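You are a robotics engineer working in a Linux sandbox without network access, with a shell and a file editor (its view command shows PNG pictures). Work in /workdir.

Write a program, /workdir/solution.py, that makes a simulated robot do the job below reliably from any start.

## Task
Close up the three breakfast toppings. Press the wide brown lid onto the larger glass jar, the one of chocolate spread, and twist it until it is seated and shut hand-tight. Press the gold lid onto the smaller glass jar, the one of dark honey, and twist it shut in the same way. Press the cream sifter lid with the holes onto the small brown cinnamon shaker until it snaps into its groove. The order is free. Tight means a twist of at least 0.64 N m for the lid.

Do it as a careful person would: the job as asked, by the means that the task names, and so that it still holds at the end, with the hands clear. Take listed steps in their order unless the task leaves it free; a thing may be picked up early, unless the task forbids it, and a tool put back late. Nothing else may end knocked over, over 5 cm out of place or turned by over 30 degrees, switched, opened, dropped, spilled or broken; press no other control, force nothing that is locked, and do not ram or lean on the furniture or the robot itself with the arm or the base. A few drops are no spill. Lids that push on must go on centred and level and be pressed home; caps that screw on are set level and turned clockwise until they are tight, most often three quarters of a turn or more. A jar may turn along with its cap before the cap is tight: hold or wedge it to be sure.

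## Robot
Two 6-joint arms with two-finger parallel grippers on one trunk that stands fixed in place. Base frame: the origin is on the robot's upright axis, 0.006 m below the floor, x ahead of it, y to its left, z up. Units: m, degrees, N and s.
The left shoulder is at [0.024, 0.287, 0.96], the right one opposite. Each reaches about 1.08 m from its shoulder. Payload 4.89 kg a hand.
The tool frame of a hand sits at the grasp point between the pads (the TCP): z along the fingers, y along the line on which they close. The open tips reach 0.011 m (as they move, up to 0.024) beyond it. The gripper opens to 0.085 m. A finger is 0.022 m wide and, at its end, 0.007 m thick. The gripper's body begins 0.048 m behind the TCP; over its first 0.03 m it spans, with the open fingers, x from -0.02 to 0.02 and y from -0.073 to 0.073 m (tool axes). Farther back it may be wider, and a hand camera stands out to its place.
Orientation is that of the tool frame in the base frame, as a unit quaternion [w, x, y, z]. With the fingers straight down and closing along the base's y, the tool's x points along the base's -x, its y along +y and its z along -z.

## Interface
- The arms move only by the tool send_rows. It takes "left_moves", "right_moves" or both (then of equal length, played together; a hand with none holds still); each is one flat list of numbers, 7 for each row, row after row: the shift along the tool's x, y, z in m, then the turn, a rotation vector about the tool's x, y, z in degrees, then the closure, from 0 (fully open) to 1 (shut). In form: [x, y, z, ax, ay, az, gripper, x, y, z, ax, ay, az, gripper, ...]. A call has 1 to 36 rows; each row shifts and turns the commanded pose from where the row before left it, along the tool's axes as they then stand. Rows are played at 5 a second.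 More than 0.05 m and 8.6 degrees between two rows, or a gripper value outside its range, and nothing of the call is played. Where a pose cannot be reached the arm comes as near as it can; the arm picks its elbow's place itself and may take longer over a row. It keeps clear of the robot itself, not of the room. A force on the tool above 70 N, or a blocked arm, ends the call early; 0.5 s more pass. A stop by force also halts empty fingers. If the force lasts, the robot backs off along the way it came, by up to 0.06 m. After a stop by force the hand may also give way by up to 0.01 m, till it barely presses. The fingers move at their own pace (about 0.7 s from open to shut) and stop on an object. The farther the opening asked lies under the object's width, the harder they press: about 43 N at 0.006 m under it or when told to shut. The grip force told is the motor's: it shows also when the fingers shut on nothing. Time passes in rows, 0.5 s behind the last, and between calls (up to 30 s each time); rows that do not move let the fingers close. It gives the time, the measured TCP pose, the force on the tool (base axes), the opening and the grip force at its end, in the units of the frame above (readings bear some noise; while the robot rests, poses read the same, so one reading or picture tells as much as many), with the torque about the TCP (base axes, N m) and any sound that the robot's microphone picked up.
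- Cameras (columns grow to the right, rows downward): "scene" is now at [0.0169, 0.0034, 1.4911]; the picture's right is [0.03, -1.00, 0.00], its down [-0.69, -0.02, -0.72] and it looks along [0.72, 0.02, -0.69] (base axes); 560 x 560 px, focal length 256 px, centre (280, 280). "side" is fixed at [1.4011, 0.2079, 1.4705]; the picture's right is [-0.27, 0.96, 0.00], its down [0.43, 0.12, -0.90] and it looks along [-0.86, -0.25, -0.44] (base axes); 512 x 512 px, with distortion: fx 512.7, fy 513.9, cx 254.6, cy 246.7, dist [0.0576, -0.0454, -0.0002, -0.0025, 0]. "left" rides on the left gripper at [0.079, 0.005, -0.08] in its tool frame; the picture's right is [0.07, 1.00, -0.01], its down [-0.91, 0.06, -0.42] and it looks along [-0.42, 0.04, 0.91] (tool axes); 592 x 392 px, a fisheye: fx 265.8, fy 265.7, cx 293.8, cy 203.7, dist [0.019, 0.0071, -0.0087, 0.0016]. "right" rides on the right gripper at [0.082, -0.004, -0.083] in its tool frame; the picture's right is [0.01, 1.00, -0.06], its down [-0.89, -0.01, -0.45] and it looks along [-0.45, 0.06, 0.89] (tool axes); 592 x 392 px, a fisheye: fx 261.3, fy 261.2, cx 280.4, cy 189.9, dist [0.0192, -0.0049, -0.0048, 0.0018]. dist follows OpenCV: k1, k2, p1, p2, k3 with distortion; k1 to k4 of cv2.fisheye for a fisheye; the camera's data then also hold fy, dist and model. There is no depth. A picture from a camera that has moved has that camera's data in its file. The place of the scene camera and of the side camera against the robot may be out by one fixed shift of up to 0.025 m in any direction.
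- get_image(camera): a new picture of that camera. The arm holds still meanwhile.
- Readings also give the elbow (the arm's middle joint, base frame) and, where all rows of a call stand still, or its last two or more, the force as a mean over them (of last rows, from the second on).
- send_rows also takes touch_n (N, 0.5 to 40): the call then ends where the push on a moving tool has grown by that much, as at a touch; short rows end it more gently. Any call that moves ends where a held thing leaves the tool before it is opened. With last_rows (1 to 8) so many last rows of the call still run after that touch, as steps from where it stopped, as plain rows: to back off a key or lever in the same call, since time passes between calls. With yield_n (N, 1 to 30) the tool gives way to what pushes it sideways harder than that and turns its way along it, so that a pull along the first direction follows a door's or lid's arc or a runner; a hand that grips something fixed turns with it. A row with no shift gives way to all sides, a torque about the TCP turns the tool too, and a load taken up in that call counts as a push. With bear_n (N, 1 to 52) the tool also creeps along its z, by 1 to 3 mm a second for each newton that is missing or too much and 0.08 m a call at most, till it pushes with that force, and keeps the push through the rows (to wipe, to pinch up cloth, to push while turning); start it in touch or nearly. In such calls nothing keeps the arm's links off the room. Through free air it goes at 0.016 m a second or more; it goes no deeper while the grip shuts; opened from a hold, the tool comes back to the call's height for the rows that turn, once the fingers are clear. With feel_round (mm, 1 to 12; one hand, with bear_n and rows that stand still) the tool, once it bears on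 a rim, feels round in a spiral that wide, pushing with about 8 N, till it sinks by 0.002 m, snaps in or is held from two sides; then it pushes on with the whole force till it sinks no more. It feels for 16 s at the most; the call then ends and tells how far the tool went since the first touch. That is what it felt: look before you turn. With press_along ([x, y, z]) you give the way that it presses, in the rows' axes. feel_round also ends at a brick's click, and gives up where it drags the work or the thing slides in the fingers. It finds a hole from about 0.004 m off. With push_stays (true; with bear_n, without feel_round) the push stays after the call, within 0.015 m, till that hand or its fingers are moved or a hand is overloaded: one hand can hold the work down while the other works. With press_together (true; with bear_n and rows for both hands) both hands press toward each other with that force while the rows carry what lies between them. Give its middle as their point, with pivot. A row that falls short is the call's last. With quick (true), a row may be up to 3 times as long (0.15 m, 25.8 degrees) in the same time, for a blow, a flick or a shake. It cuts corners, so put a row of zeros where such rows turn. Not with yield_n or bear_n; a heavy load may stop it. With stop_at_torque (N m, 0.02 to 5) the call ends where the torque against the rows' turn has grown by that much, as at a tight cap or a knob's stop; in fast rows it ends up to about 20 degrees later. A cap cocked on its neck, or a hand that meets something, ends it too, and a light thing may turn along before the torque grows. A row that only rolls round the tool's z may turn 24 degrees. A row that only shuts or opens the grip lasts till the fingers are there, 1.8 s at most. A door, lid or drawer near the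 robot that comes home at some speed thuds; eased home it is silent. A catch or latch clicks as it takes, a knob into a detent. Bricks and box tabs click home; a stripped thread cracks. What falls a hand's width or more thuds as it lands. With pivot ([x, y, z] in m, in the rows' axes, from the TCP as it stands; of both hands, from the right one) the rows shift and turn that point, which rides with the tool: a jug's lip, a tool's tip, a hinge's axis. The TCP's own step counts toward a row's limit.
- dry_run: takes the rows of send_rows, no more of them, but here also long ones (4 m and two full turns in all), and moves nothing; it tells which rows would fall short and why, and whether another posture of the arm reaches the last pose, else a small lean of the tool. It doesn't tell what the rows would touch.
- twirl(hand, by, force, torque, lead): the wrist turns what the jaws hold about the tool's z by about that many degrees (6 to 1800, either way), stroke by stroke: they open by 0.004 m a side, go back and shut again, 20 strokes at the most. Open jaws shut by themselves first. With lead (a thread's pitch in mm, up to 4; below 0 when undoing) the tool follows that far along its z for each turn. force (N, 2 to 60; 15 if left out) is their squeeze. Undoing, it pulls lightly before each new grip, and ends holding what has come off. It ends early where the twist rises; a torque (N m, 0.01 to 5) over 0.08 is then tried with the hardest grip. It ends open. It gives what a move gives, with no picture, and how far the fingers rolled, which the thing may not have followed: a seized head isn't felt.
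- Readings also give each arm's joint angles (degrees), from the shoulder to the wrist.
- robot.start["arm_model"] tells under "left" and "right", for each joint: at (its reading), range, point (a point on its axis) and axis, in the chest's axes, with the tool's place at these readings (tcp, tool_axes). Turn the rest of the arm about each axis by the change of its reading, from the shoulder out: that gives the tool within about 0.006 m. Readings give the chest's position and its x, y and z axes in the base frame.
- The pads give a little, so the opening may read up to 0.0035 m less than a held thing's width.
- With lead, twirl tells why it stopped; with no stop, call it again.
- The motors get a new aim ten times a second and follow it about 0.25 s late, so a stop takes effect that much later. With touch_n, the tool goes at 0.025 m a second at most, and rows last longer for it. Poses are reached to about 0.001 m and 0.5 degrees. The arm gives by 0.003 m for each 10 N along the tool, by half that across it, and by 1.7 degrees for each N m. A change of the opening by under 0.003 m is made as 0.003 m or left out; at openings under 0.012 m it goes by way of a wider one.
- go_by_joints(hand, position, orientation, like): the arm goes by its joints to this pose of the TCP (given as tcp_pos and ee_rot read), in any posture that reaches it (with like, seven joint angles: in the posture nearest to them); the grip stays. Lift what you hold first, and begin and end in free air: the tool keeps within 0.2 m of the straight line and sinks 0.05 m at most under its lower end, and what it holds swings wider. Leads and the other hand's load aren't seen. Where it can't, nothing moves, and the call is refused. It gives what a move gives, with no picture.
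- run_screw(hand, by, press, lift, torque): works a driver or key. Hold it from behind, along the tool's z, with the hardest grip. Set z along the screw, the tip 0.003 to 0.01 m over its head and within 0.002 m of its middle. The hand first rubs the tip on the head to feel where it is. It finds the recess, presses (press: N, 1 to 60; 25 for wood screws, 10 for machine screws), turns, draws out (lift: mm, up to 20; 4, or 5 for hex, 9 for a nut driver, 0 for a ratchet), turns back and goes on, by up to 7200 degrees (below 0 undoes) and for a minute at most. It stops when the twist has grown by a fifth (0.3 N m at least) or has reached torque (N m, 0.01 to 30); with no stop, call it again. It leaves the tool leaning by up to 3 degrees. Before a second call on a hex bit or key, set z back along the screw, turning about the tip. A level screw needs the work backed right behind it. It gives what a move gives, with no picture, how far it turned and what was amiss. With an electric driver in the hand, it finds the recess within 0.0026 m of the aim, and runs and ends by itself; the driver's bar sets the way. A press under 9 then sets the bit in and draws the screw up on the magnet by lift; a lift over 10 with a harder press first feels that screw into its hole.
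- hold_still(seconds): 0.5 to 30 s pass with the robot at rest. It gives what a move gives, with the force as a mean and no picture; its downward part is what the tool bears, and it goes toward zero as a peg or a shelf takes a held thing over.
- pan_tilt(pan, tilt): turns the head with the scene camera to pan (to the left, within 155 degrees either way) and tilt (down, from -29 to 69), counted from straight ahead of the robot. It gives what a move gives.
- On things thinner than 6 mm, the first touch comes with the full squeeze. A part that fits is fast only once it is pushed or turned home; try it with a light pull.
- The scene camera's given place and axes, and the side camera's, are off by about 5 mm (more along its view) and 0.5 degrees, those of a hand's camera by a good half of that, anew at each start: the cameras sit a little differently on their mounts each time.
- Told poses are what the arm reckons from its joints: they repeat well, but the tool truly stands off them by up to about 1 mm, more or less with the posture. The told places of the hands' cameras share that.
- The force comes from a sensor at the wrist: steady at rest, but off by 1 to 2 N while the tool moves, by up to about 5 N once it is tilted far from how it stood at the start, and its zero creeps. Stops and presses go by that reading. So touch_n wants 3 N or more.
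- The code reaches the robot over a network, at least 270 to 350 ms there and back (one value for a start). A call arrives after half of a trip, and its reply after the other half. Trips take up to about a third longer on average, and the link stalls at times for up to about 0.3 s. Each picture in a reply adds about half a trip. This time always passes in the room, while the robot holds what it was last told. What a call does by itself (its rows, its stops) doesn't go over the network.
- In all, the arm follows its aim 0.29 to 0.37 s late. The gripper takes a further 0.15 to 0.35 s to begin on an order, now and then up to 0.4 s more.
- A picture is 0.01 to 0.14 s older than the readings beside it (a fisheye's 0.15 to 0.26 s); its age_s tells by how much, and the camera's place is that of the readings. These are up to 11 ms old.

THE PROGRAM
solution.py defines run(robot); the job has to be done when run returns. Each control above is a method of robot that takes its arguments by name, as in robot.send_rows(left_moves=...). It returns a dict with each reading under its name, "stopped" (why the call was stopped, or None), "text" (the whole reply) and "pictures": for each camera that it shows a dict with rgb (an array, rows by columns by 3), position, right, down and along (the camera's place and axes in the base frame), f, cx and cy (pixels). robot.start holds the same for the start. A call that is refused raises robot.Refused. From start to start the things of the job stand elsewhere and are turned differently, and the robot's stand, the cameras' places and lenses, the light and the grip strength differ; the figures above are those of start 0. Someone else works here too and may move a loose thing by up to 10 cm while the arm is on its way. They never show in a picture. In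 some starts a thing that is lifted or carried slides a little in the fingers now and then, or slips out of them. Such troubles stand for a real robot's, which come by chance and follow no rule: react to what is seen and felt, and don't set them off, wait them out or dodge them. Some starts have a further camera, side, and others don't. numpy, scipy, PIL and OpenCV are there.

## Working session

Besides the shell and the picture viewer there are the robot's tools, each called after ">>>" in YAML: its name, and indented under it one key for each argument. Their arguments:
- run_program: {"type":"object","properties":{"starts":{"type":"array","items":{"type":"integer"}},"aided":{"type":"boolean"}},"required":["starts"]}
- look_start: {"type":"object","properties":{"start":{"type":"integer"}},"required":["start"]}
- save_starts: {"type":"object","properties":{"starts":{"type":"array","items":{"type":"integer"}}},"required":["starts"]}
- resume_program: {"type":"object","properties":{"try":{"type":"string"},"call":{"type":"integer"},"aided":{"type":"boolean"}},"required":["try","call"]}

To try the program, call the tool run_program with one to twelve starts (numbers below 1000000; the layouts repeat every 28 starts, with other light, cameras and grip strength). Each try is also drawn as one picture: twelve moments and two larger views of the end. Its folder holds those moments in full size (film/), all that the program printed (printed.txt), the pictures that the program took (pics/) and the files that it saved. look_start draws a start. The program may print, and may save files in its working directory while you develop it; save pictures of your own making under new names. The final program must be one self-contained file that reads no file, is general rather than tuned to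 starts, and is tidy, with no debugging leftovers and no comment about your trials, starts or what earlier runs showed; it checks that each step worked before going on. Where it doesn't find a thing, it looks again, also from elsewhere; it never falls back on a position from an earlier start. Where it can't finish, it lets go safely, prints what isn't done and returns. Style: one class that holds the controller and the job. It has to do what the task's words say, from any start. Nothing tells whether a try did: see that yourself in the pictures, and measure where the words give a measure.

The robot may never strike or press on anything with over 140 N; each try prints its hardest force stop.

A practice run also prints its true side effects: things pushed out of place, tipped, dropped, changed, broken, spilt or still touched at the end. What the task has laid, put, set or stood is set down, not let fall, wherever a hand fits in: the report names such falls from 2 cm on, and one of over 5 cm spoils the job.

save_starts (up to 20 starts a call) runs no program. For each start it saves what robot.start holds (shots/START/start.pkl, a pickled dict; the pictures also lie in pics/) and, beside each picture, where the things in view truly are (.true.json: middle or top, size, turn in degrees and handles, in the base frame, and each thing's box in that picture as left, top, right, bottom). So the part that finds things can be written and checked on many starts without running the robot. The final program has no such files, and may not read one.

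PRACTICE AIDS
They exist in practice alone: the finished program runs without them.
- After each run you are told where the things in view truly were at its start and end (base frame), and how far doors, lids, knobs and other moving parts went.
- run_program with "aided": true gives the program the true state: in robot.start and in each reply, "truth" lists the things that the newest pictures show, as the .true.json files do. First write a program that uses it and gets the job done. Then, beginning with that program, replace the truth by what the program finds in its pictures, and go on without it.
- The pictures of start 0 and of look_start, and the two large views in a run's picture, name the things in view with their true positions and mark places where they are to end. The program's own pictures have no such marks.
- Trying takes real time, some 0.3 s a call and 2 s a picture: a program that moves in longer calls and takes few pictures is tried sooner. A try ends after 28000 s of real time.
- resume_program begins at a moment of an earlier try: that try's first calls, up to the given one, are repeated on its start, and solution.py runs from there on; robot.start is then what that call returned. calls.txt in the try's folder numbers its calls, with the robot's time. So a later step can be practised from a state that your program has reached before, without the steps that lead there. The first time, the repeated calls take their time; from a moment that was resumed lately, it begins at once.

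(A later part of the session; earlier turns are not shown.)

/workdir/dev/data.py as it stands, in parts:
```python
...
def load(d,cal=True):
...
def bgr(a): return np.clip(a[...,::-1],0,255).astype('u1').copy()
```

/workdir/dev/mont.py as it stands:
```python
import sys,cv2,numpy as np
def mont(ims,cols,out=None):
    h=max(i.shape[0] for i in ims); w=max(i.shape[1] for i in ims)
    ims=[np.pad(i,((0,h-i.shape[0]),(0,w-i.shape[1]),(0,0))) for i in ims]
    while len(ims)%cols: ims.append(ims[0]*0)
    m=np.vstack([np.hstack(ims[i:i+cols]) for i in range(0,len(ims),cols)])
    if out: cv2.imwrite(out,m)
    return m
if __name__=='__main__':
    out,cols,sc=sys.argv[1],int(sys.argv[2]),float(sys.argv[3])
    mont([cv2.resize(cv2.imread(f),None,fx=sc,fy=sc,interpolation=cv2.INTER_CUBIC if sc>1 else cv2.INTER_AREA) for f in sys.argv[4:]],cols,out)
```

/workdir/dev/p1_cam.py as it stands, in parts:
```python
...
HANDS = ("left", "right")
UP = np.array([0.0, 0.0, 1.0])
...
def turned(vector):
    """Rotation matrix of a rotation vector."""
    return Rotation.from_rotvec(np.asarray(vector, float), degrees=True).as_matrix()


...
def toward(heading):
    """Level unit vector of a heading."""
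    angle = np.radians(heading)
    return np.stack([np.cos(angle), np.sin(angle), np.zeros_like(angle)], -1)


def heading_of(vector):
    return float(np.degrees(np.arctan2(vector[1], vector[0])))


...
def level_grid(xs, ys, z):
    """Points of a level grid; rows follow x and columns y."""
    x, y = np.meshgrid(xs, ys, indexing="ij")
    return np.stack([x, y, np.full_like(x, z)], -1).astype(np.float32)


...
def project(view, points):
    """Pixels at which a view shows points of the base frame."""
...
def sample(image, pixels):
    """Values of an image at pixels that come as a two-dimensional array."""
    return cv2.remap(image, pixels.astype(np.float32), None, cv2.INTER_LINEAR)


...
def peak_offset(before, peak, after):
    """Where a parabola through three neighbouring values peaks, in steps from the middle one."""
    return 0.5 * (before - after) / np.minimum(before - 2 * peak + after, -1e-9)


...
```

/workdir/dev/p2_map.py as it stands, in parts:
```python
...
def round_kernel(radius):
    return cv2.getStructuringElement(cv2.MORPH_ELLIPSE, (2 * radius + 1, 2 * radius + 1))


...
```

View /workdir/out/a.png

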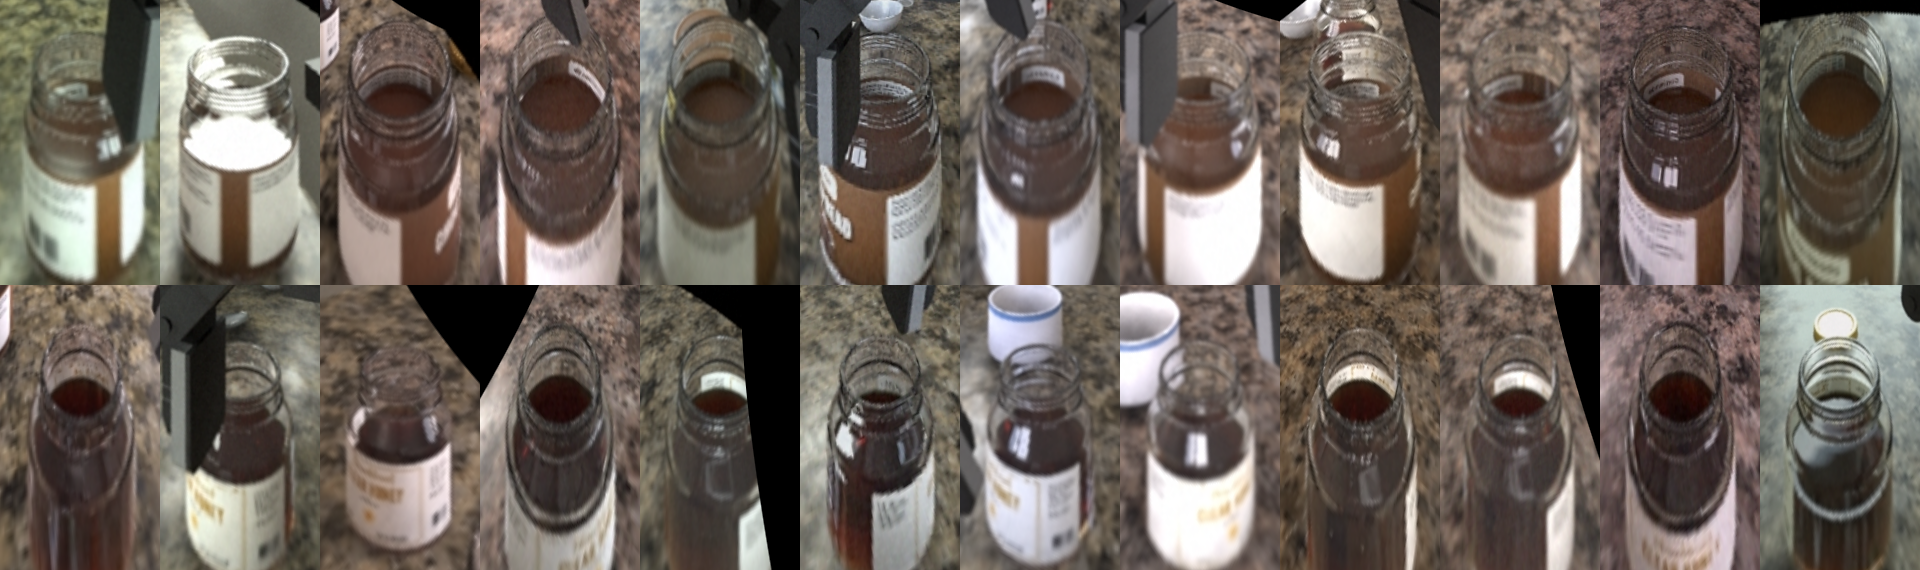

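```bash
cd /workdir/dev && cat > t7.py <<'E'
from data import *
D=[load(d) for d in sorted(glob.glob('../runs/00[67]_*'))]
K=dict(choc=(.058,.03),honey=(.05,.026),brown=(.02,.032),gold=(.014,.026),shaker=(.046,.028),sifter=(.015,.027))
def tint(v,z):
    g=level_grid(np.arange(.47,.95,.005),np.arange(-.5,.45,.005),z); p=project(v,g); ok=(sample(v.seen,p)>.9)&(np.linalg.norm(g-v.position,axis=-1)<(v.position[2]-z)*2)
    l=np.log(v.rgb+10); f=np.stack([l.mean(2),l[...,0]-l[...,1],l[...,1]-l[...,2]],-1)
    return f-np.median(sample(f,p)[ok],0)
R={}
for V,T,z in D:
  for v in V:
    if v.camera not in HANDS or v.tag=='start': continue
    f=tint(v,z)
    KK=dict(K); KK.update({n:(t['foot_top_z'][1]-z,.02) for n,t in T.items() if n in('apple','red apple','blue-rimmed ramekin','breakfast bowl','eggshell','glass measuring jug')})
    for n,(h,r) in KK.items():
        x,y,_=T[n]['centre']; c=np.array([x,y,z+h]); d=c-v.position; ang=np.degrees(np.arctan2(np.hypot(*d[:2]),-d[2]))
        g=c+np.sqrt(np.linspace(0.01,1,12))[:,None,None]*r*toward(np.arange(0,360,15.))[None]; p=project(v,g)
        if sample(v.seen,p).min()<.9 or ang>55: continue
        s=sample(f,p).reshape(-1,3); R.setdefault((n,'top' if ang<22 else 'obl'),[]).append(np.r_[np.median(s,0),1.48*np.median(abs(s-np.median(s,0)),0)])
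np.set_printoptions(precision=2)
for k in sorted(R):
    a=np.array(R[k]); print(k,len(a),*[np.percentile(a[:,i],[3,50,97]) for i in range(3)],np.median(a[:,3:],0))
print(sorted(D[0][1]))
E
python t7.py
```

```text
('apple', 'obl') 4 [-0.55 -0.48 -0.26] [0.87 0.91 1.14] [-0.17  0.24  0.53] [0.2  0.38 0.17]
('blue-rimmed ramekin', 'obl') 17 [0.   0.14 0.34] [-0.09 -0.05 -0.02] [-0.15 -0.09 -0.03] [0.18 0.01 0.02]
('blue-rimmed ramekin', 'top') 1 [0.18 0.18 0.18] [-0.02 -0.02 -0.02] [-0.1 -0.1 -0.1] [0.13 0.01 0.01]
('breakfast bowl', 'obl') 21 [0.24 0.41 0.65] [-0.07 -0.03 -0.02] [-0.15 -0.05  0.01] [0.18 0.02 0.02]
('breakfast bowl', 'top') 7 [0.41 0.48 0.56] [-0.06 -0.03 -0.02] [-0.14 -0.06 -0.02] [0.13 0.03 0.04]
('brown', 'obl') 37 [-0.13  0.06  0.58] [0.02 0.2  0.28] [-0.05  0.15  0.25] [0.04 0.02 0.03]
('brown', 'top') 13 [-0.2  -0.06  0.08] [0.21 0.24 0.3 ] [0.12 0.22 0.3 ] [0.03 0.02 0.03]
('choc', 'obl') 33 [-0.69 -0.42  0.1 ] [-0.    0.11  0.29] [-0.08  0.02  0.1 ] [0.16 0.08 0.06]
('choc', 'top') 16 [-0.93 -0.64 -0.52] [0.2  0.29 0.5 ] [0.02 0.12 0.47] [0.13 0.05 0.06]
('eggshell', 'obl') 22 [-0.15  0.26  0.45] [-0.08 -0.02  0.01] [-0.13 -0.06  0.02] [0.36 0.03 0.05]
('eggshell', 'top') 1 [0.43 0.43 0.43] [-0.07 -0.07 -0.07] [-0.05 -0.05 -0.05] [0.09 0.01 0.01]
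('glass measuring jug', 'obl') 15 [0.16 0.37 0.52] [-0.07 -0.04 -0.02] [-0.13 -0.07 -0.03] [0.13 0.02 0.03]
('glass measuring jug', 'top') 3 [0.37 0.6  0.61] [-0.08 -0.05 -0.04] [-0.12 -0.09 -0.09] [0.15 0.02 0.04]
('gold', 'obl') 56 [-0.34  0.23  0.87] [-0.07  0.07  0.14] [-0.07  0.53  0.69] [0.12 0.02 0.08]
('gold', 'top') 18 [-0.23 -0.09  0.09] [0.08 0.12 0.16] [0.41 0.59 0.7 ] [0.06 0.01 0.03]
('honey', 'obl') 32 [-0.81 -0.61 -0.3 ] [-0.01  0.06  0.12] [-0.12 -0.05  0.01] [0.22 0.07 0.04]
('honey', 'top') 17 [-1.26 -1.11 -0.94] [0.24 0.34 0.42] [-0.15 -0.05  0.01] [0.11 0.13 0.04]
('shaker', 'obl') 25 [-1.46 -1.24 -1.11] [0.33 0.4  0.52] [0.09 0.23 0.38] [0.22 0.07 0.11]
('shaker', 'top') 18 [-1.4  -1.14 -1.01] [0.31 0.39 0.49] [-0.01  0.24  0.44] [0.22 0.07 0.08]
('sifter', 'obl') 43 [0.44 0.59 0.78] [0.1  0.15 0.21] [0.01 0.07 0.15] [0.11 0.09 0.05]
('sifter', 'top') 15 [0.43 0.6  0.68] [0.11 0.15 0.19] [-0.01  0.08  0.16] [0.12 0.1  0.05]
['apple', 'blue-rimmed ramekin', 'breakfast bowl', 'brown', 'canister lid', 'choc', 'eggshell', 'glass measuring jug', 'gold', 'half-cup measure', 'honey', 'kitchen scale', 'oats canister', 'pantry cupboard drawer', 'pot holder', 'quarter-cup measure', 'shaker', 'sifter', 'small plastic cup', 'spoon', 'top utensil unit drawer']
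```

```bash
cd /workdir/dev && cat > p3_find.py <<'E'
from p2_map import *  # dev


# ---------------------------------------------------------------- finding the round things

def kind(name, radius, height, disc, tints):
    """A round thing: its size, the disc (radius, height) seen from above, and that disc's tints.

    A tint is brightness, redness and yellowness as logarithms against the counter, with spreads.
    """
    return SimpleNamespace(name=name, radius=radius, height=height, disc=disc, tints=tints)


SIFTER = kind("sifter lid", 0.033, 0.015, (0.0305, 0.015), [((0.6, 0.16, 0.08), (0.25, 0.11, 0.1))])
GOLD_LID = kind("gold lid", 0.03, 0.014, (0.0295, 0.013), [((0.0, 0.11, 0.56), (0.35, 0.08, 0.16))])
BROWN_LID = kind("brown lid", 0.037, 0.02, (0.0365, 0.019), [((-0.03, 0.23, 0.19), (0.22, 0.06, 0.1))])
SHAKER = kind("cinnamon shaker", 0.0315, 0.0465, (0.03, 0.046), [((-1.2, 0.4, 0.23), (0.35, 0.14, 0.2))])
CHOCOLATE = kind("chocolate-spread jar", 0.039, 0.11, (0.035, 0.058),
                 [((-0.65, 0.32, 0.18), (0.22, 0.13, 0.2)), ((-0.42, 0.12, 0.02), (0.22, 0.07, 0.07))])
HONEY = kind("honey jar", 0.035, 0.096, (0.031, 0.05),
             [((-1.1, 0.34, -0.05), (0.25, 0.16, 0.08)), ((-0.62, 0.07, -0.05), (0.22, 0.06, 0.06))])
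KINDS = (SIFTER, GOLD_LID, BROWN_LID, SHAKER, CHOCOLATE, HONEY)


def add_tint(view, level):
    """Gives a view the tint of each of its pixels."""
    shade = np.log(view.rgb + 10.0)
    tint = np.stack([shade.mean(2), shade[..., 0] - shade[..., 1], shade[..., 1] - shade[..., 2]], -1)
    grid = level_grid(np.arange(0.46, 1.0, 0.005), np.arange(-0.55, 0.5, 0.005), level)
    pixels = project(view, grid)
    distance = np.where(sample(view.seen, pixels) > 0.99, np.linalg.norm(grid - view.position, axis=-1), np.inf)
    view.tint = tint - np.median(sample(tint, pixels)[distance <= 2 * distance.min()], axis=0)


def likeness(thing, tint):
    """How well tints fit a thing, from 0 to 1."""
    misses = [(((tint - np.float32(mean)) / np.float32(spread)) ** 2).sum(-1) for mean, spread in thing.tints]
    return np.exp(-0.25 * np.min(misses, axis=0))


def candidates(thing, views, level, count):
    """The likeliest places of a thing's disc, as (score, place)."""
    cell = 0.003
    grid = level_grid(np.arange(0.32, 1.1, cell), np.arange(-0.62, 0.62, cell), level + thing.disc[1])
    inner = round_kernel(round(0.9 * thing.disc[0] / cell)).astype(np.float32)
    outer = round_kernel(round(1.7 * thing.disc[0] / cell)).astype(np.float32)
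    cv2.circle(outer, (len(outer) // 2,) * 2, round(1.25 * thing.disc[0] / cell), 0.0, -1)
    total, weight = 0.0, 0.15
    for view in views:
        pixels = project(view, grid)
        seen = sample(view.seen, pixels)
        like = likeness(thing, sample(view.tint, pixels)) * seen
        steep = (view.position[2] - grid[..., 2]) / np.linalg.norm(grid - view.position, axis=-1)
        contrast = cv2.filter2D(like, -1, inner / inner.sum()) - 0.7 * cv2.filter2D(like, -1, outer / outer.sum())
        total += steep ** 4 * contrast
        weight += steep ** 4 * cv2.filter2D(seen, -1, inner / inner.sum())
    score = total / weight
    found = []
    for _ in range(count):
        best = np.unravel_index(score.argmax(), score.shape)
        found.append((float(score[best]), grid[best][:2].astype(float)))
        score[np.linalg.norm(grid - grid[best], axis=-1) < 0.05] = -1.0
    return found
E
cat > t8.py <<'E'
from data import *
from p3_find import *
KN=dict(sifter=SIFTER,gold=GOLD_LID,brown=BROWN_LID,shaker=SHAKER,choc=CHOCOLATE,honey=HONEY)
if __name__=='__main__':
  for d in sorted(glob.glob('../runs/00[67]_*')):
    V,T,z=load(d); S=[v for v in V if v.tag=='survey']; t=time.time()
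    for v in S: add_tint(v,z)
    print(d[-2:],end=' ')
    for n,k in KN.items():
        C=candidates(k,S,z,2); s=''
        for sc,p in C:
            m=min(T,key=lambda m:np.linalg.norm(p-T[m]['centre'][:2])); e=np.linalg.norm(p-T[m]['centre'][:2])*1000
            s+='%s %.2f '%((('OK%2.0f'%e if m==n else m[:4]) if e<40 else '----'),sc)
        print('|',s,end='')
    print('%.1f'%(time.time()-t))
E
python t8.py
```

```text
28 | OK 2 0.54 ---- 0.16 | OK 0 0.57 brow 0.03 | OK 3 0.52 sift 0.05 | OK 1 0.48 choc 0.23 | OK 3 0.49 ---- 0.25 | ---- 0.38 ---- 0.37 1.9
31 | OK 3 0.67 ---- 0.25 | OK 1 0.49 ---- 0.03 | OK 1 0.54 choc 0.11 | OK 2 0.62 choc 0.10 | OK 1 0.24 ---- 0.20 | OK 1 0.36 ---- 0.22 1.9
33 | OK 3 0.57 ---- 0.16 | OK 1 0.42 ---- 0.04 | OK 2 0.49 choc 0.10 | OK 1 0.45 hone 0.20 | OK 1 0.30 ---- 0.23 | OK 4 0.34 ---- 0.31 1.9
40 | OK 2 0.57 ---- 0.16 | OK 1 0.56 brow 0.11 | OK 4 0.35 sift 0.09 | OK 1 0.58 choc 0.19 | OK 2 0.38 ---- 0.25 | OK 2 0.32 shak 0.23 1.8
29 | OK 2 0.64 brea 0.23 | OK 3 0.51 brow 0.15 | OK 1 0.58 sift 0.08 | OK 1 0.46 hone 0.19 | OK 2 0.47 ---- 0.33 | OK 1 0.42 ---- 0.34 1.9
30 | OK 1 0.60 ---- 0.26 | OK 2 0.47 brow 0.06 | OK 1 0.55 choc 0.11 | OK 1 0.59 choc 0.20 | ---- 0.35 OK 2 0.31 | OK 4 0.38 ---- 0.22 1.8
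34 | OK 2 0.65 ---- 0.31 | OK 0 0.59 brow 0.07 | OK 0 0.58 ---- 0.11 | OK 1 0.56 choc 0.18 | OK 1 0.47 ---- 0.32 | OK 1 0.43 ---- 0.23 1.8
35 | OK 2 0.61 brow 0.33 | OK 2 0.55 brow 0.10 | OK 2 0.29 shak 0.11 | OK 0 0.58 hone 0.24 | OK 1 0.36 ---- 0.24 | OK 2 0.35 ---- 0.24 1.9
36 | OK 3 0.61 brow 0.24 | OK 1 0.52 brow 0.05 | OK 7 0.31 choc 0.08 | OK 2 0.71 hone 0.10 | OK 3 0.35 ---- 0.25 | OK12 0.27 ---- 0.23 1.8
37 | OK 2 0.58 brea 0.22 | OK 2 0.70 brow 0.09 | OK 2 0.65 shak 0.09 | OK 1 0.55 hone 0.23 | OK 2 0.47 ---- 0.23 | OK 4 0.38 ---- 0.23 2.1
39 | OK 4 0.53 brea 0.22 | OK 1 0.53 brow 0.18 | OK 3 0.47 sift 0.10 | OK 1 0.50 hone 0.13 | OK 9 0.31 ---- 0.28 | OK 5 0.29 ---- 0.28 1.8
46 | OK 1 0.56 ---- 0.23 | OK 4 0.53 brow 0.19 | OK 2 0.55 choc 0.15 | OK 2 0.61 hone 0.20 | OK 0 0.41 ---- 0.24 | OK 5 0.32 ---- 0.26 1.8
```

```bash
cd /workdir/dev && cat > t9.py <<'E'
from data import *
# zoomed views for the profiles
D=[load(d) for d in sorted(glob.glob('../runs/00[67]_*'))]
H=dict(choc=.11,honey=.096,brown=.02,gold=.014,shaker=.046,sifter=.015)
TAG=dict(choc='choc spread jar',honey='honey jar')
ims=[]
V,T,z=D[8]
for n in H:
    v=[v for v in V if v.tag==TAG.get(n,n)][0]; x,y,_=T[n]['centre']
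    o=np.linspace(-.05,.05,320); g=level_grid(x+o,y+o,z+H[n])
    ims.append(bgr(cv2.remap(v.rgb,project(v,g),None,cv2.INTER_CUBIC)*1.4))
for n in H:
    best=None
    for V,T,z in (D[8],D[5],D[10],D[3]):
      x,y,_=T[n]['centre']; c=np.array([x,y,z])
      for v in V:
        if v.camera not in HANDS or v.tag=='start': continue
        d=c-v.position; hd=np.hypot(*d[:2])
        ok=sample(v.seen,project(v,(c+np.array([0,H[n]])[:,None,None]*UP+.04*toward(np.arange(0,360,30.))))).min()
        if ok>.9 and hd>0.2 and (best is None or np.linalg.norm(d)<best[0]): best=(np.linalg.norm(d),v,c)
    _,v,c=best; c=c+H[n]/2*UP; d=c-v.position; t=toward(heading_of(d)-90); u=np.cross(t,d); u/=np.linalg.norm(u); s=.07 if H[n]>.05 else .05
    g=c+np.linspace(s,-s,320)[:,None,None]*u+np.linspace(-s,s,320)[None,:,None]*t
    ims.append(bgr(cv2.remap(v.rgb,project(v,g).astype('f4'),None,cv2.INTER_CUBIC)*1.4))
mont(ims,6,'../out/a.png')
E
python t9.py; ls ../runs/003_start1/pics ../runs/004_start1/pics ../runs/005_start0/pics | grep png | tr '\n' ' '
```

```text
000_left.png 000_right.png 000_scene.png 000_side.png 002_left.png 010_left.png 012_left.png 016_left.png 027_left.png 031_right.png 036_right.png 038_right.png 042_right.png 062_right.png 083_right.png 088_right.png 093_right.png 095_right.png 099_right.png 117_right.png 136_right.png 140_side.png 000_left.png 000_right.png 000_scene.png 000_side.png 003_right.png 006_right.png 009_right.png 014_right.png 017_left.png 020_left.png 035_left.png 037_left.png 040_right.png 043_left.png 046_left.png 049_left.png 063_left.png 067_left.png 000_left.png 000_right.png 000_scene.png 000_side.png 004_right.png 006_right.png 009_right.png 011_right.png 013_right.png 016_right.png 021_right.png 029_right.png 033_right.png 045_right.png 051_left.png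 053_left.png 056_left.png 057_side.png 058_scene.png 061_right.png 065_left.png 070_right.png 074_right.png 076_right.png 078_right.png 081_right.png 083_right.png 089_right.png 094_right.png 101_right.png 105_right.png 116_right.png 121_left.png 123_left.png 126_left.png 127_side.png 128_scene.png 139_right.png 152_right.png 166_right.png 179_right.png 192_right.png 196_left.png 200_right.png 202_side.png 
```

View /workdir/out/a.png

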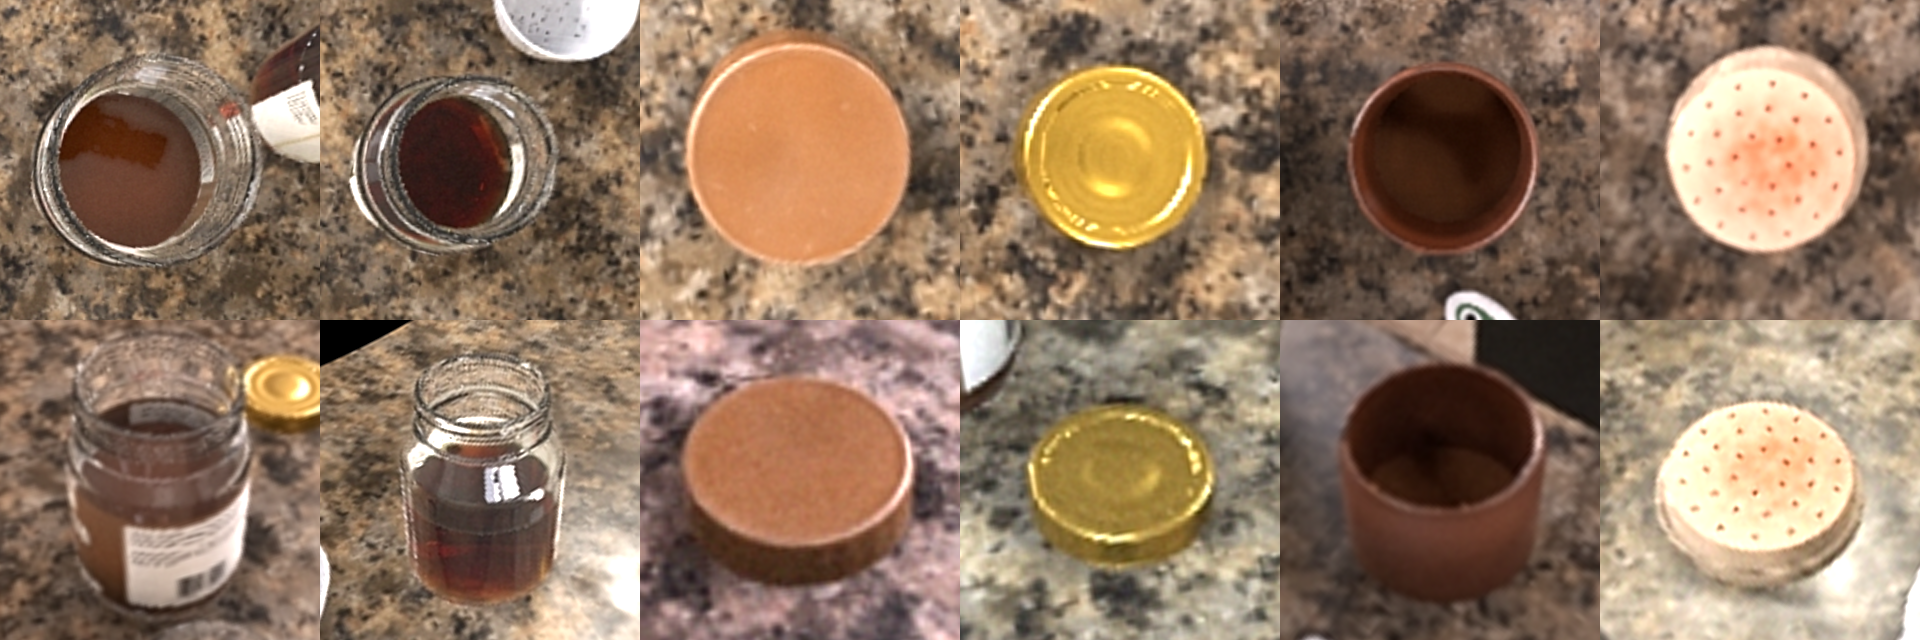

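```bash
cd /workdir/runs && python ../dev/mont.py ../out/a.png 3 1 003_start1/pics/{010_left,016_left,036_right,042_right,093_right,099_right}.png 005_start0/pics/{033_right,123_left,139_right}.png
```

```text
(no output)
```

View /workdir/out/a.png

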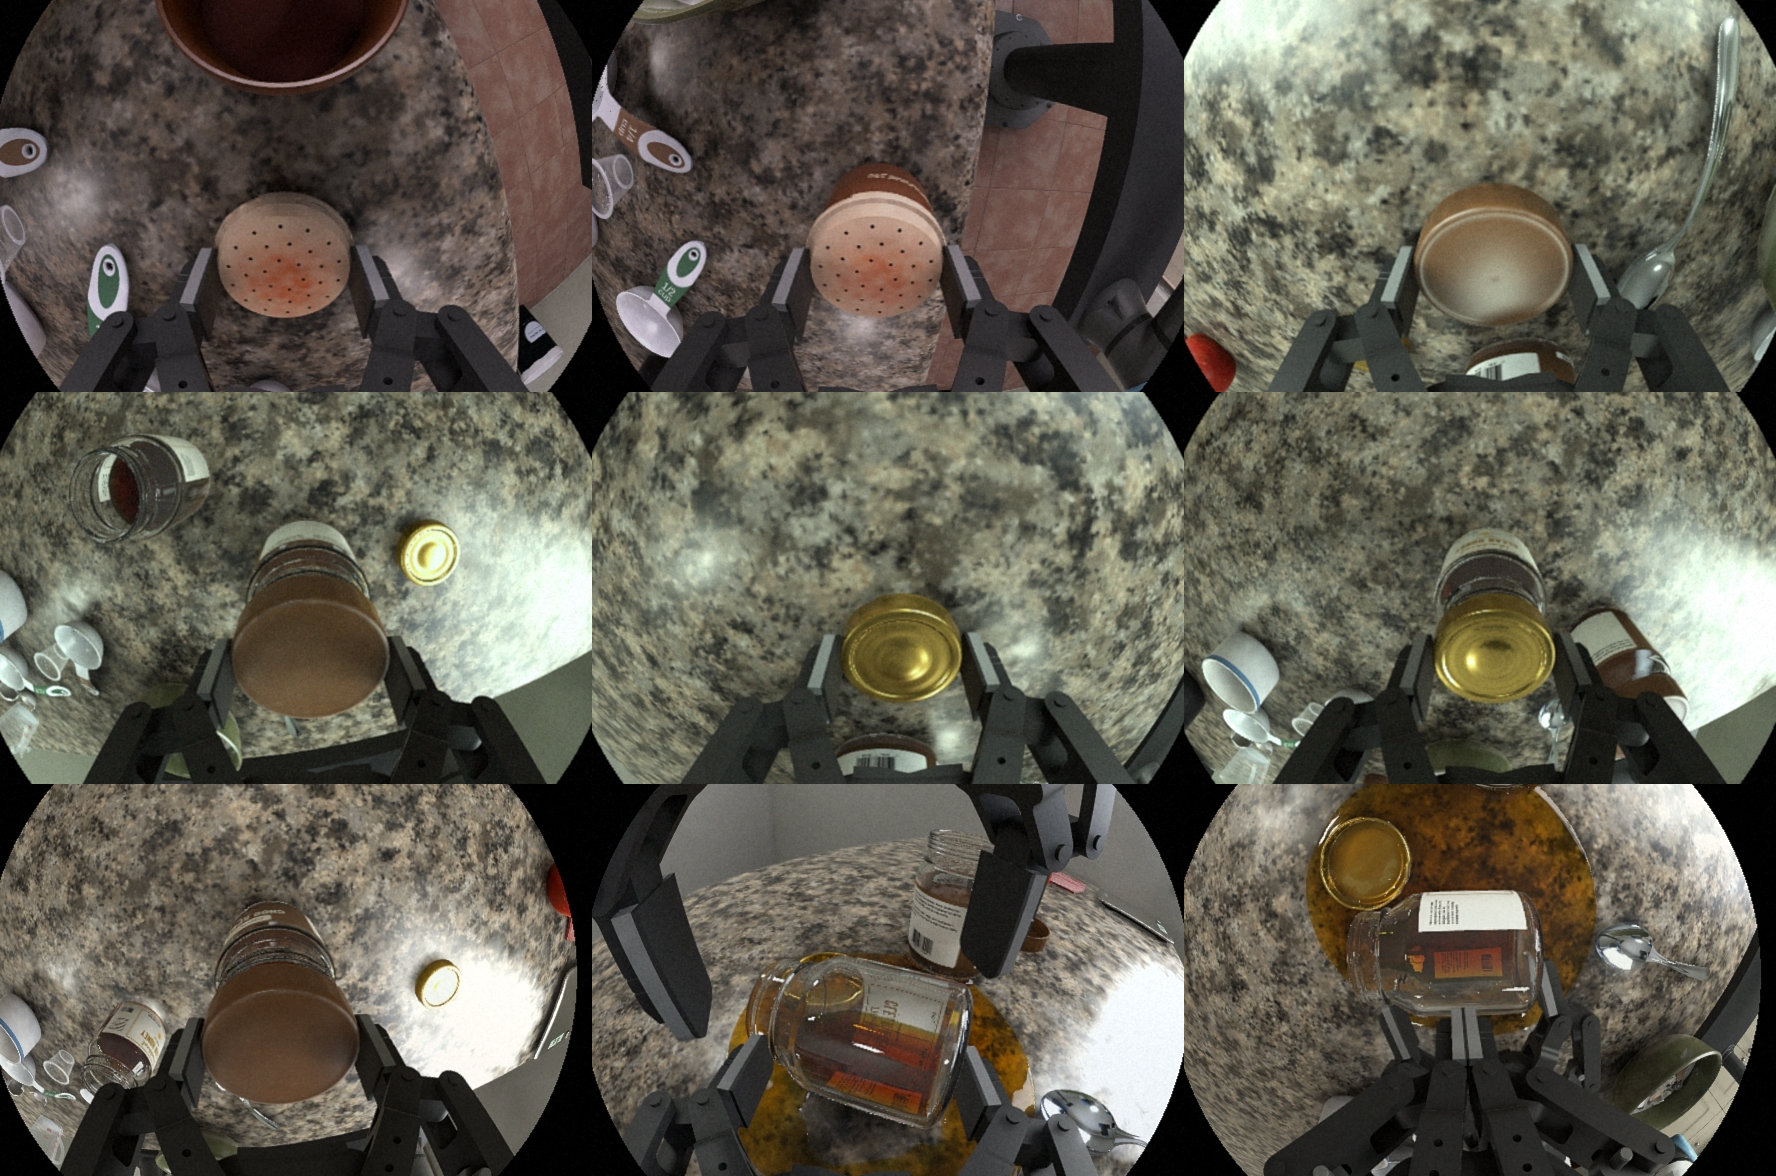

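```bash
cd /workdir/dev && python - <<'E'
s=open('p3_find.py').read()
a=s.index('def kind('); b=s.index('def add_tint')
s=s[:a]+'''def kind(name, radius, height, circles, tints, glass=False):
    """A round thing with the circles (radius, height) that make its outline from above.

    The first circle bounds the coloured disc; in glass, the others narrow the sight of it.
    A tint is brightness, redness and yellowness, as logarithms against the counter, with spreads.
    """
    return SimpleNamespace(name=name, radius=radius, height=height, circles=np.array(circles),
                           disc=circles[0], tints=np.array(tints, np.float32), glass=glass)


SIFTER = kind("sifter lid", 0.033, 0.015, [(0.0305, 0.0145), (0.0328, 0.002)], [((0.6, 0.16, 0.08), (0.25, 0.11, 0.1))])
GOLD_LID = kind("gold lid", 0.03, 0.014, [(0.0293, 0.013), (0.0298, 0.0)], [((0.0, 0.11, 0.56), (0.35, 0.08, 0.16))])
BROWN_LID = kind("brown lid", 0.037, 0.02, [(0.0362, 0.019), (0.0367, 0.0)], [((-0.03, 0.23, 0.19), (0.22, 0.06, 0.1))])
SHAKER = kind("cinnamon shaker", 0.0315, 0.0465, [(0.029, 0.046), (0.031, 0.036), (0.031, 0.002)], [((-1.2, 0.4, 0.23), (0.35, 0.14, 0.2))])
CHOCOLATE = kind("chocolate-spread jar", 0.039, 0.11, [(0.035, 0.048), (0.029, 0.095), (0.029, 0.11)],
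                 [((-0.65, 0.32, 0.18), (0.22, 0.13, 0.2)), ((-0.42, 0.12, 0.02), (0.22, 0.07, 0.07))], True)
HONEY = kind("honey jar", 0.035, 0.096, [(0.031, 0.045), (0.022, 0.083), (0.022, 0.096)],
             [((-1.1, 0.34, -0.05), (0.25, 0.16, 0.08)), ((-0.62, 0.07, -0.05), (0.22, 0.06, 0.06))], True)
KINDS = (SIFTER, GOLD_LID, BROWN_LID, SHAKER, CHOCOLATE, HONEY)
COUNTER_SPREAD = np.array([0.3, 0.04, 0.07], np.float32)
AROUND = toward(np.arange(0.0, 360.0, 3.0))


'''+s[b:]+'''

def outline(thing, foot, axes, eye, grow):
    """Points of a thing's outline as seen from a place, and their outward directions."""
    outward = AROUND @ axes.T
    radii, heights = thing.circles.T
    spread = (radii - (outward @ (eye - foot))[:, None]) / (axes[:, 2] @ (eye - foot) - heights)
    which = spread.argmin(1) if thing.glass else spread.argmax(1)
    return foot + outward * (radii[which, None] + grow) + heights[which, None] * axes[:, 2], outward


def edges_near(thing, view, points, outward, width):
    """The nearest strong edge on the line through each point: its offset and its strength."""
    offsets = np.arange(-0.012, 0.01201, 0.0002)
    pixels = project(view, points[:, None] + offsets[:, None] * outward[:, None])
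    tint = sample(view.tint, pixels) / COUNTER_SPREAD
    slope = ndimage.gaussian_filter(tint, (0.8, 2.0, 0.0), (0, 1, 0), mode=("wrap", "nearest", "nearest"))
    own = thing.tints[0, 0] / COUNTER_SPREAD
    strength = np.maximum(-slope @ own / np.linalg.norm(own) + UNS * np.linalg.norm(slope, axis=-1), 0.0)
    strength *= sample(view.seen, pixels) > 0.99
    rows = np.arange(len(points))
    peaks = strength * (strength == ndimage.maximum_filter1d(strength, 3, axis=1))
    best = 1 + (np.sqrt(peaks) * np.exp(-0.5 * (offsets / width) ** 2))[:, 1:-1].argmax(1)
    fine = np.clip(peak_offset(*(strength[rows, best + i] for i in (-1, 0, 1))), -0.5, 0.5)
    return offsets[best] + 0.0002 * fine, strength[rows, best]

UNS=0.4
def fit_outline(thing, view, foot, axes, free):
    """Fits a thing's outline, starting from a pose.

    `free` tells how far the shift (3), the tilt about y and the radius may well be off.
    `support` in the result is the share of the outline that lies on an edge.
    """
    def posed(values):
        values = values * free
        tilted = axes @ turned([0.0, values[3], 0.0])
        return foot + axes @ values[:3], tilted, view.position, values[4]

    def misses(values):
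        return ((outline(thing, *posed(values))[0] - view.position) * normals).sum(1)

    def cost(values):
        errors = misses(values) / (0.3 * width)
        return np.concatenate([weights * np.sign(errors) * np.sqrt(np.log1p(errors ** 2)), values])

    values = np.zeros(5)
    for width in (0.006, 0.004, 0.002, 0.0012, 0.001):
        points, outward = outline(thing, *posed(values))
        offsets, strength = edges_near(thing, view, points, outward, width)
        sights = points + offsets[:, None] * outward - view.position
        normals = np.cross(sights, np.cross(posed(values)[1][:, 2], outward))
        normals /= (normals * outward).sum(1, keepdims=True)
        weights = np.clip(strength / 0.3, 0.0, 1.0)
        values = least_squares(cost, values, method="lm").x
    place, tilted, _, grow = posed(values)
    return SimpleNamespace(foot=place, axes=tilted, tilt=values[3] * free[3], grow=grow,
                           support=float(np.mean(weights * (np.abs(misses(values)) < 0.0007))),
                           edges=points + offsets[:, None] * outward, normals=normals, weights=weights)
'''
open('p3_find.py','w').write(s)
E
cat > t10.py <<'E'
from t8 import *
TAG=dict(choc='choc spread jar',honey='honey jar')
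D=[load(d) for d in sorted(glob.glob('../runs/00[67]_*'))]
def draw(v,k,f,size=240):
    P=project(v,outline(k,f.foot,f.axes,v.position,f.grow)[0]); c=P.mean(0); r=np.abs(P-c).max()*1.3; s=size/2/r
    im=cv2.warpAffine(bgr(v.rgb*1.3),np.array([[s,0,size/2-s*c[0]],[0,s,size/2-s*c[1]]]),(size,size),flags=cv2.INTER_CUBIC)
    for p in (P[::2]-c)*s+size/2: cv2.circle(im,tuple(p.round().astype(int)),0,(0,255,0),-1)
    for p,w in zip((project(v,f.edges)-c)*s+size/2,f.weights): cv2.circle(im,tuple(p.round().astype(int)),1 if w>.7 else 0,(255,255,0) if w>.7 else (0,0,255),-1)
    cv2.putText(im,'%.2f'%f.support,(2,14),0,.5,(0,255,255)); return im
if __name__=='__main__':
  rng=np.random.default_rng(0); ims=[]; np.set_printoptions(precision=1)
  for n,k in KN.items():
    R=[]
    for i,(V,T,z) in enumerate(D):
        v=[v for v in V if v.tag==TAG.get(n,n)][0]; add_tint(v,z); c=np.array(T[n]['centre'][:2]+[z])
        f=fit_outline(k,v,c+np.r_[rng.normal(0,.003,2),0],np.eye(3),np.array([.02,.02,1e-6,1e-6,.001]))
        R.append(np.r_[(f.foot-c)[:2]*1000,f.grow*1000,f.support*100])
        if i<8: ims.append(draw(v,k,f))
    print(n); print(np.array(R).T)
  mont(ims,8,'../out/a.png')
E
time python t10.py
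```

```text
sifter
[[-0.4 -0.3 -1.3 -1.6 -0.6  0.2 -0.9 -1.1 -0.8 -1.1  0.2 -0.3]
 [ 1.2  0.5  0.1  0.9 -0.1 -0.1 -0.4  1.6  1.3  0.5  0.5  1.5]
 [ 0.4  0.4  0.5  0.3 -0.1  0.4 -0.2  0.3  1.2 -0.2  0.9 -0.3]
 [53.9 72.5 48.8 35.6 76.  62.3 48.6 43.7 44.5 63.  45.6 70.3]]
gold
[[ 1.9 -0.1 -0.8 -0.4  0.2  0.4 -0.8 -0.2 -2.1 -0.   2.6  2.1]
 [-0.8  0.5  0.7 -0.4  0.5  0.3  0.5 -0.6  0.3  1.  -1.3  1.5]
 [-1.3  0.2  0.1 -0.1 -0.4 -0.  -0.5 -0.2 -1.1 -0.3 -0.8 -1.3]
 [48.2 85.  83.3 78.3 61.7 90.  69.2 80.8 72.5 75.  71.7 51.7]]
brown
[[-1.8 -1.6 -1.1 -1.8 -1.9 -1.3 -1.7  1.9 -2.6  0.1 -0.1 -0.6]
 [-0.1  0.2 -0.2 -0.1  0.4 -0.2 -0.4 -0.5 -0.5 -0.  -2.3  1.3]
 [-1.2 -1.2 -1.7 -1.5 -1.5 -1.6 -1.5 -4.6 -1.7  0.2 -1.4 -1.5]
 [62.5 63.2 64.2 65.5 64.6 78.3 66.2 53.  64.9 75.  68.3 69.2]]
shaker
[[  0.5   1.5   0.8  -0.    0.4   1.4   1.8   0.1   0.6   1.1   1.7   0.7]
 [  1.1  -0.1   0.9   0.6   0.5  -0.5   0.3   1.5   0.7   0.1   0.5   0.8]
 [ -1.2  -1.5  -1.5  -1.   -1.3  -1.3  -1.5  -1.4  -1.5  -1.5  -1.4  -1.2]
 [100.  100.  100.  100.  100.  100.  100.  100.   97.5 100.  100.  100. ]]
choc
[[ 0.2 -1.6 -0.9  0.4  2.4 -0.6 -0.9 -2.5 -0.6 -2.4  0.4 -1.7]
 [-1.1  1.4  0.3  1.3 -3.   0.5  1.2  1.3  1.8  1.1  0.9  2. ]
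 [ 2.7  1.7  2.5  1.8 -2.   2.8  2.6  1.2  1.7  1.1  3.3  1.5]
 [56.7 66.6 64.2 68.5 60.4 68.7 60.1 66.8 66.7 65.4 68.2 63.5]]
honey
[[ 0.9  0.5  0.1 -0.5  0.2  0.7 -0.4 -0.   0.  -0.8  1.   1.2]
 [-2.6 -0.1 -1.6 -2.6 -1.8 -2.2 -1.9 -2.5 -3.3 -0.2 -0.9 -1.3]
 [ 0.   0.8  0.1  0.3  0.1  0.2 -0.1  0.3  0.2  0.5  0.9  0. ]
 [77.5 74.2 85.8 78.3 84.2 80.8 73.3 72.5 89.2 71.7 77.5 80.8]]
real	0m8.333s
user	0m5.739s
sys	0m1.012s
```

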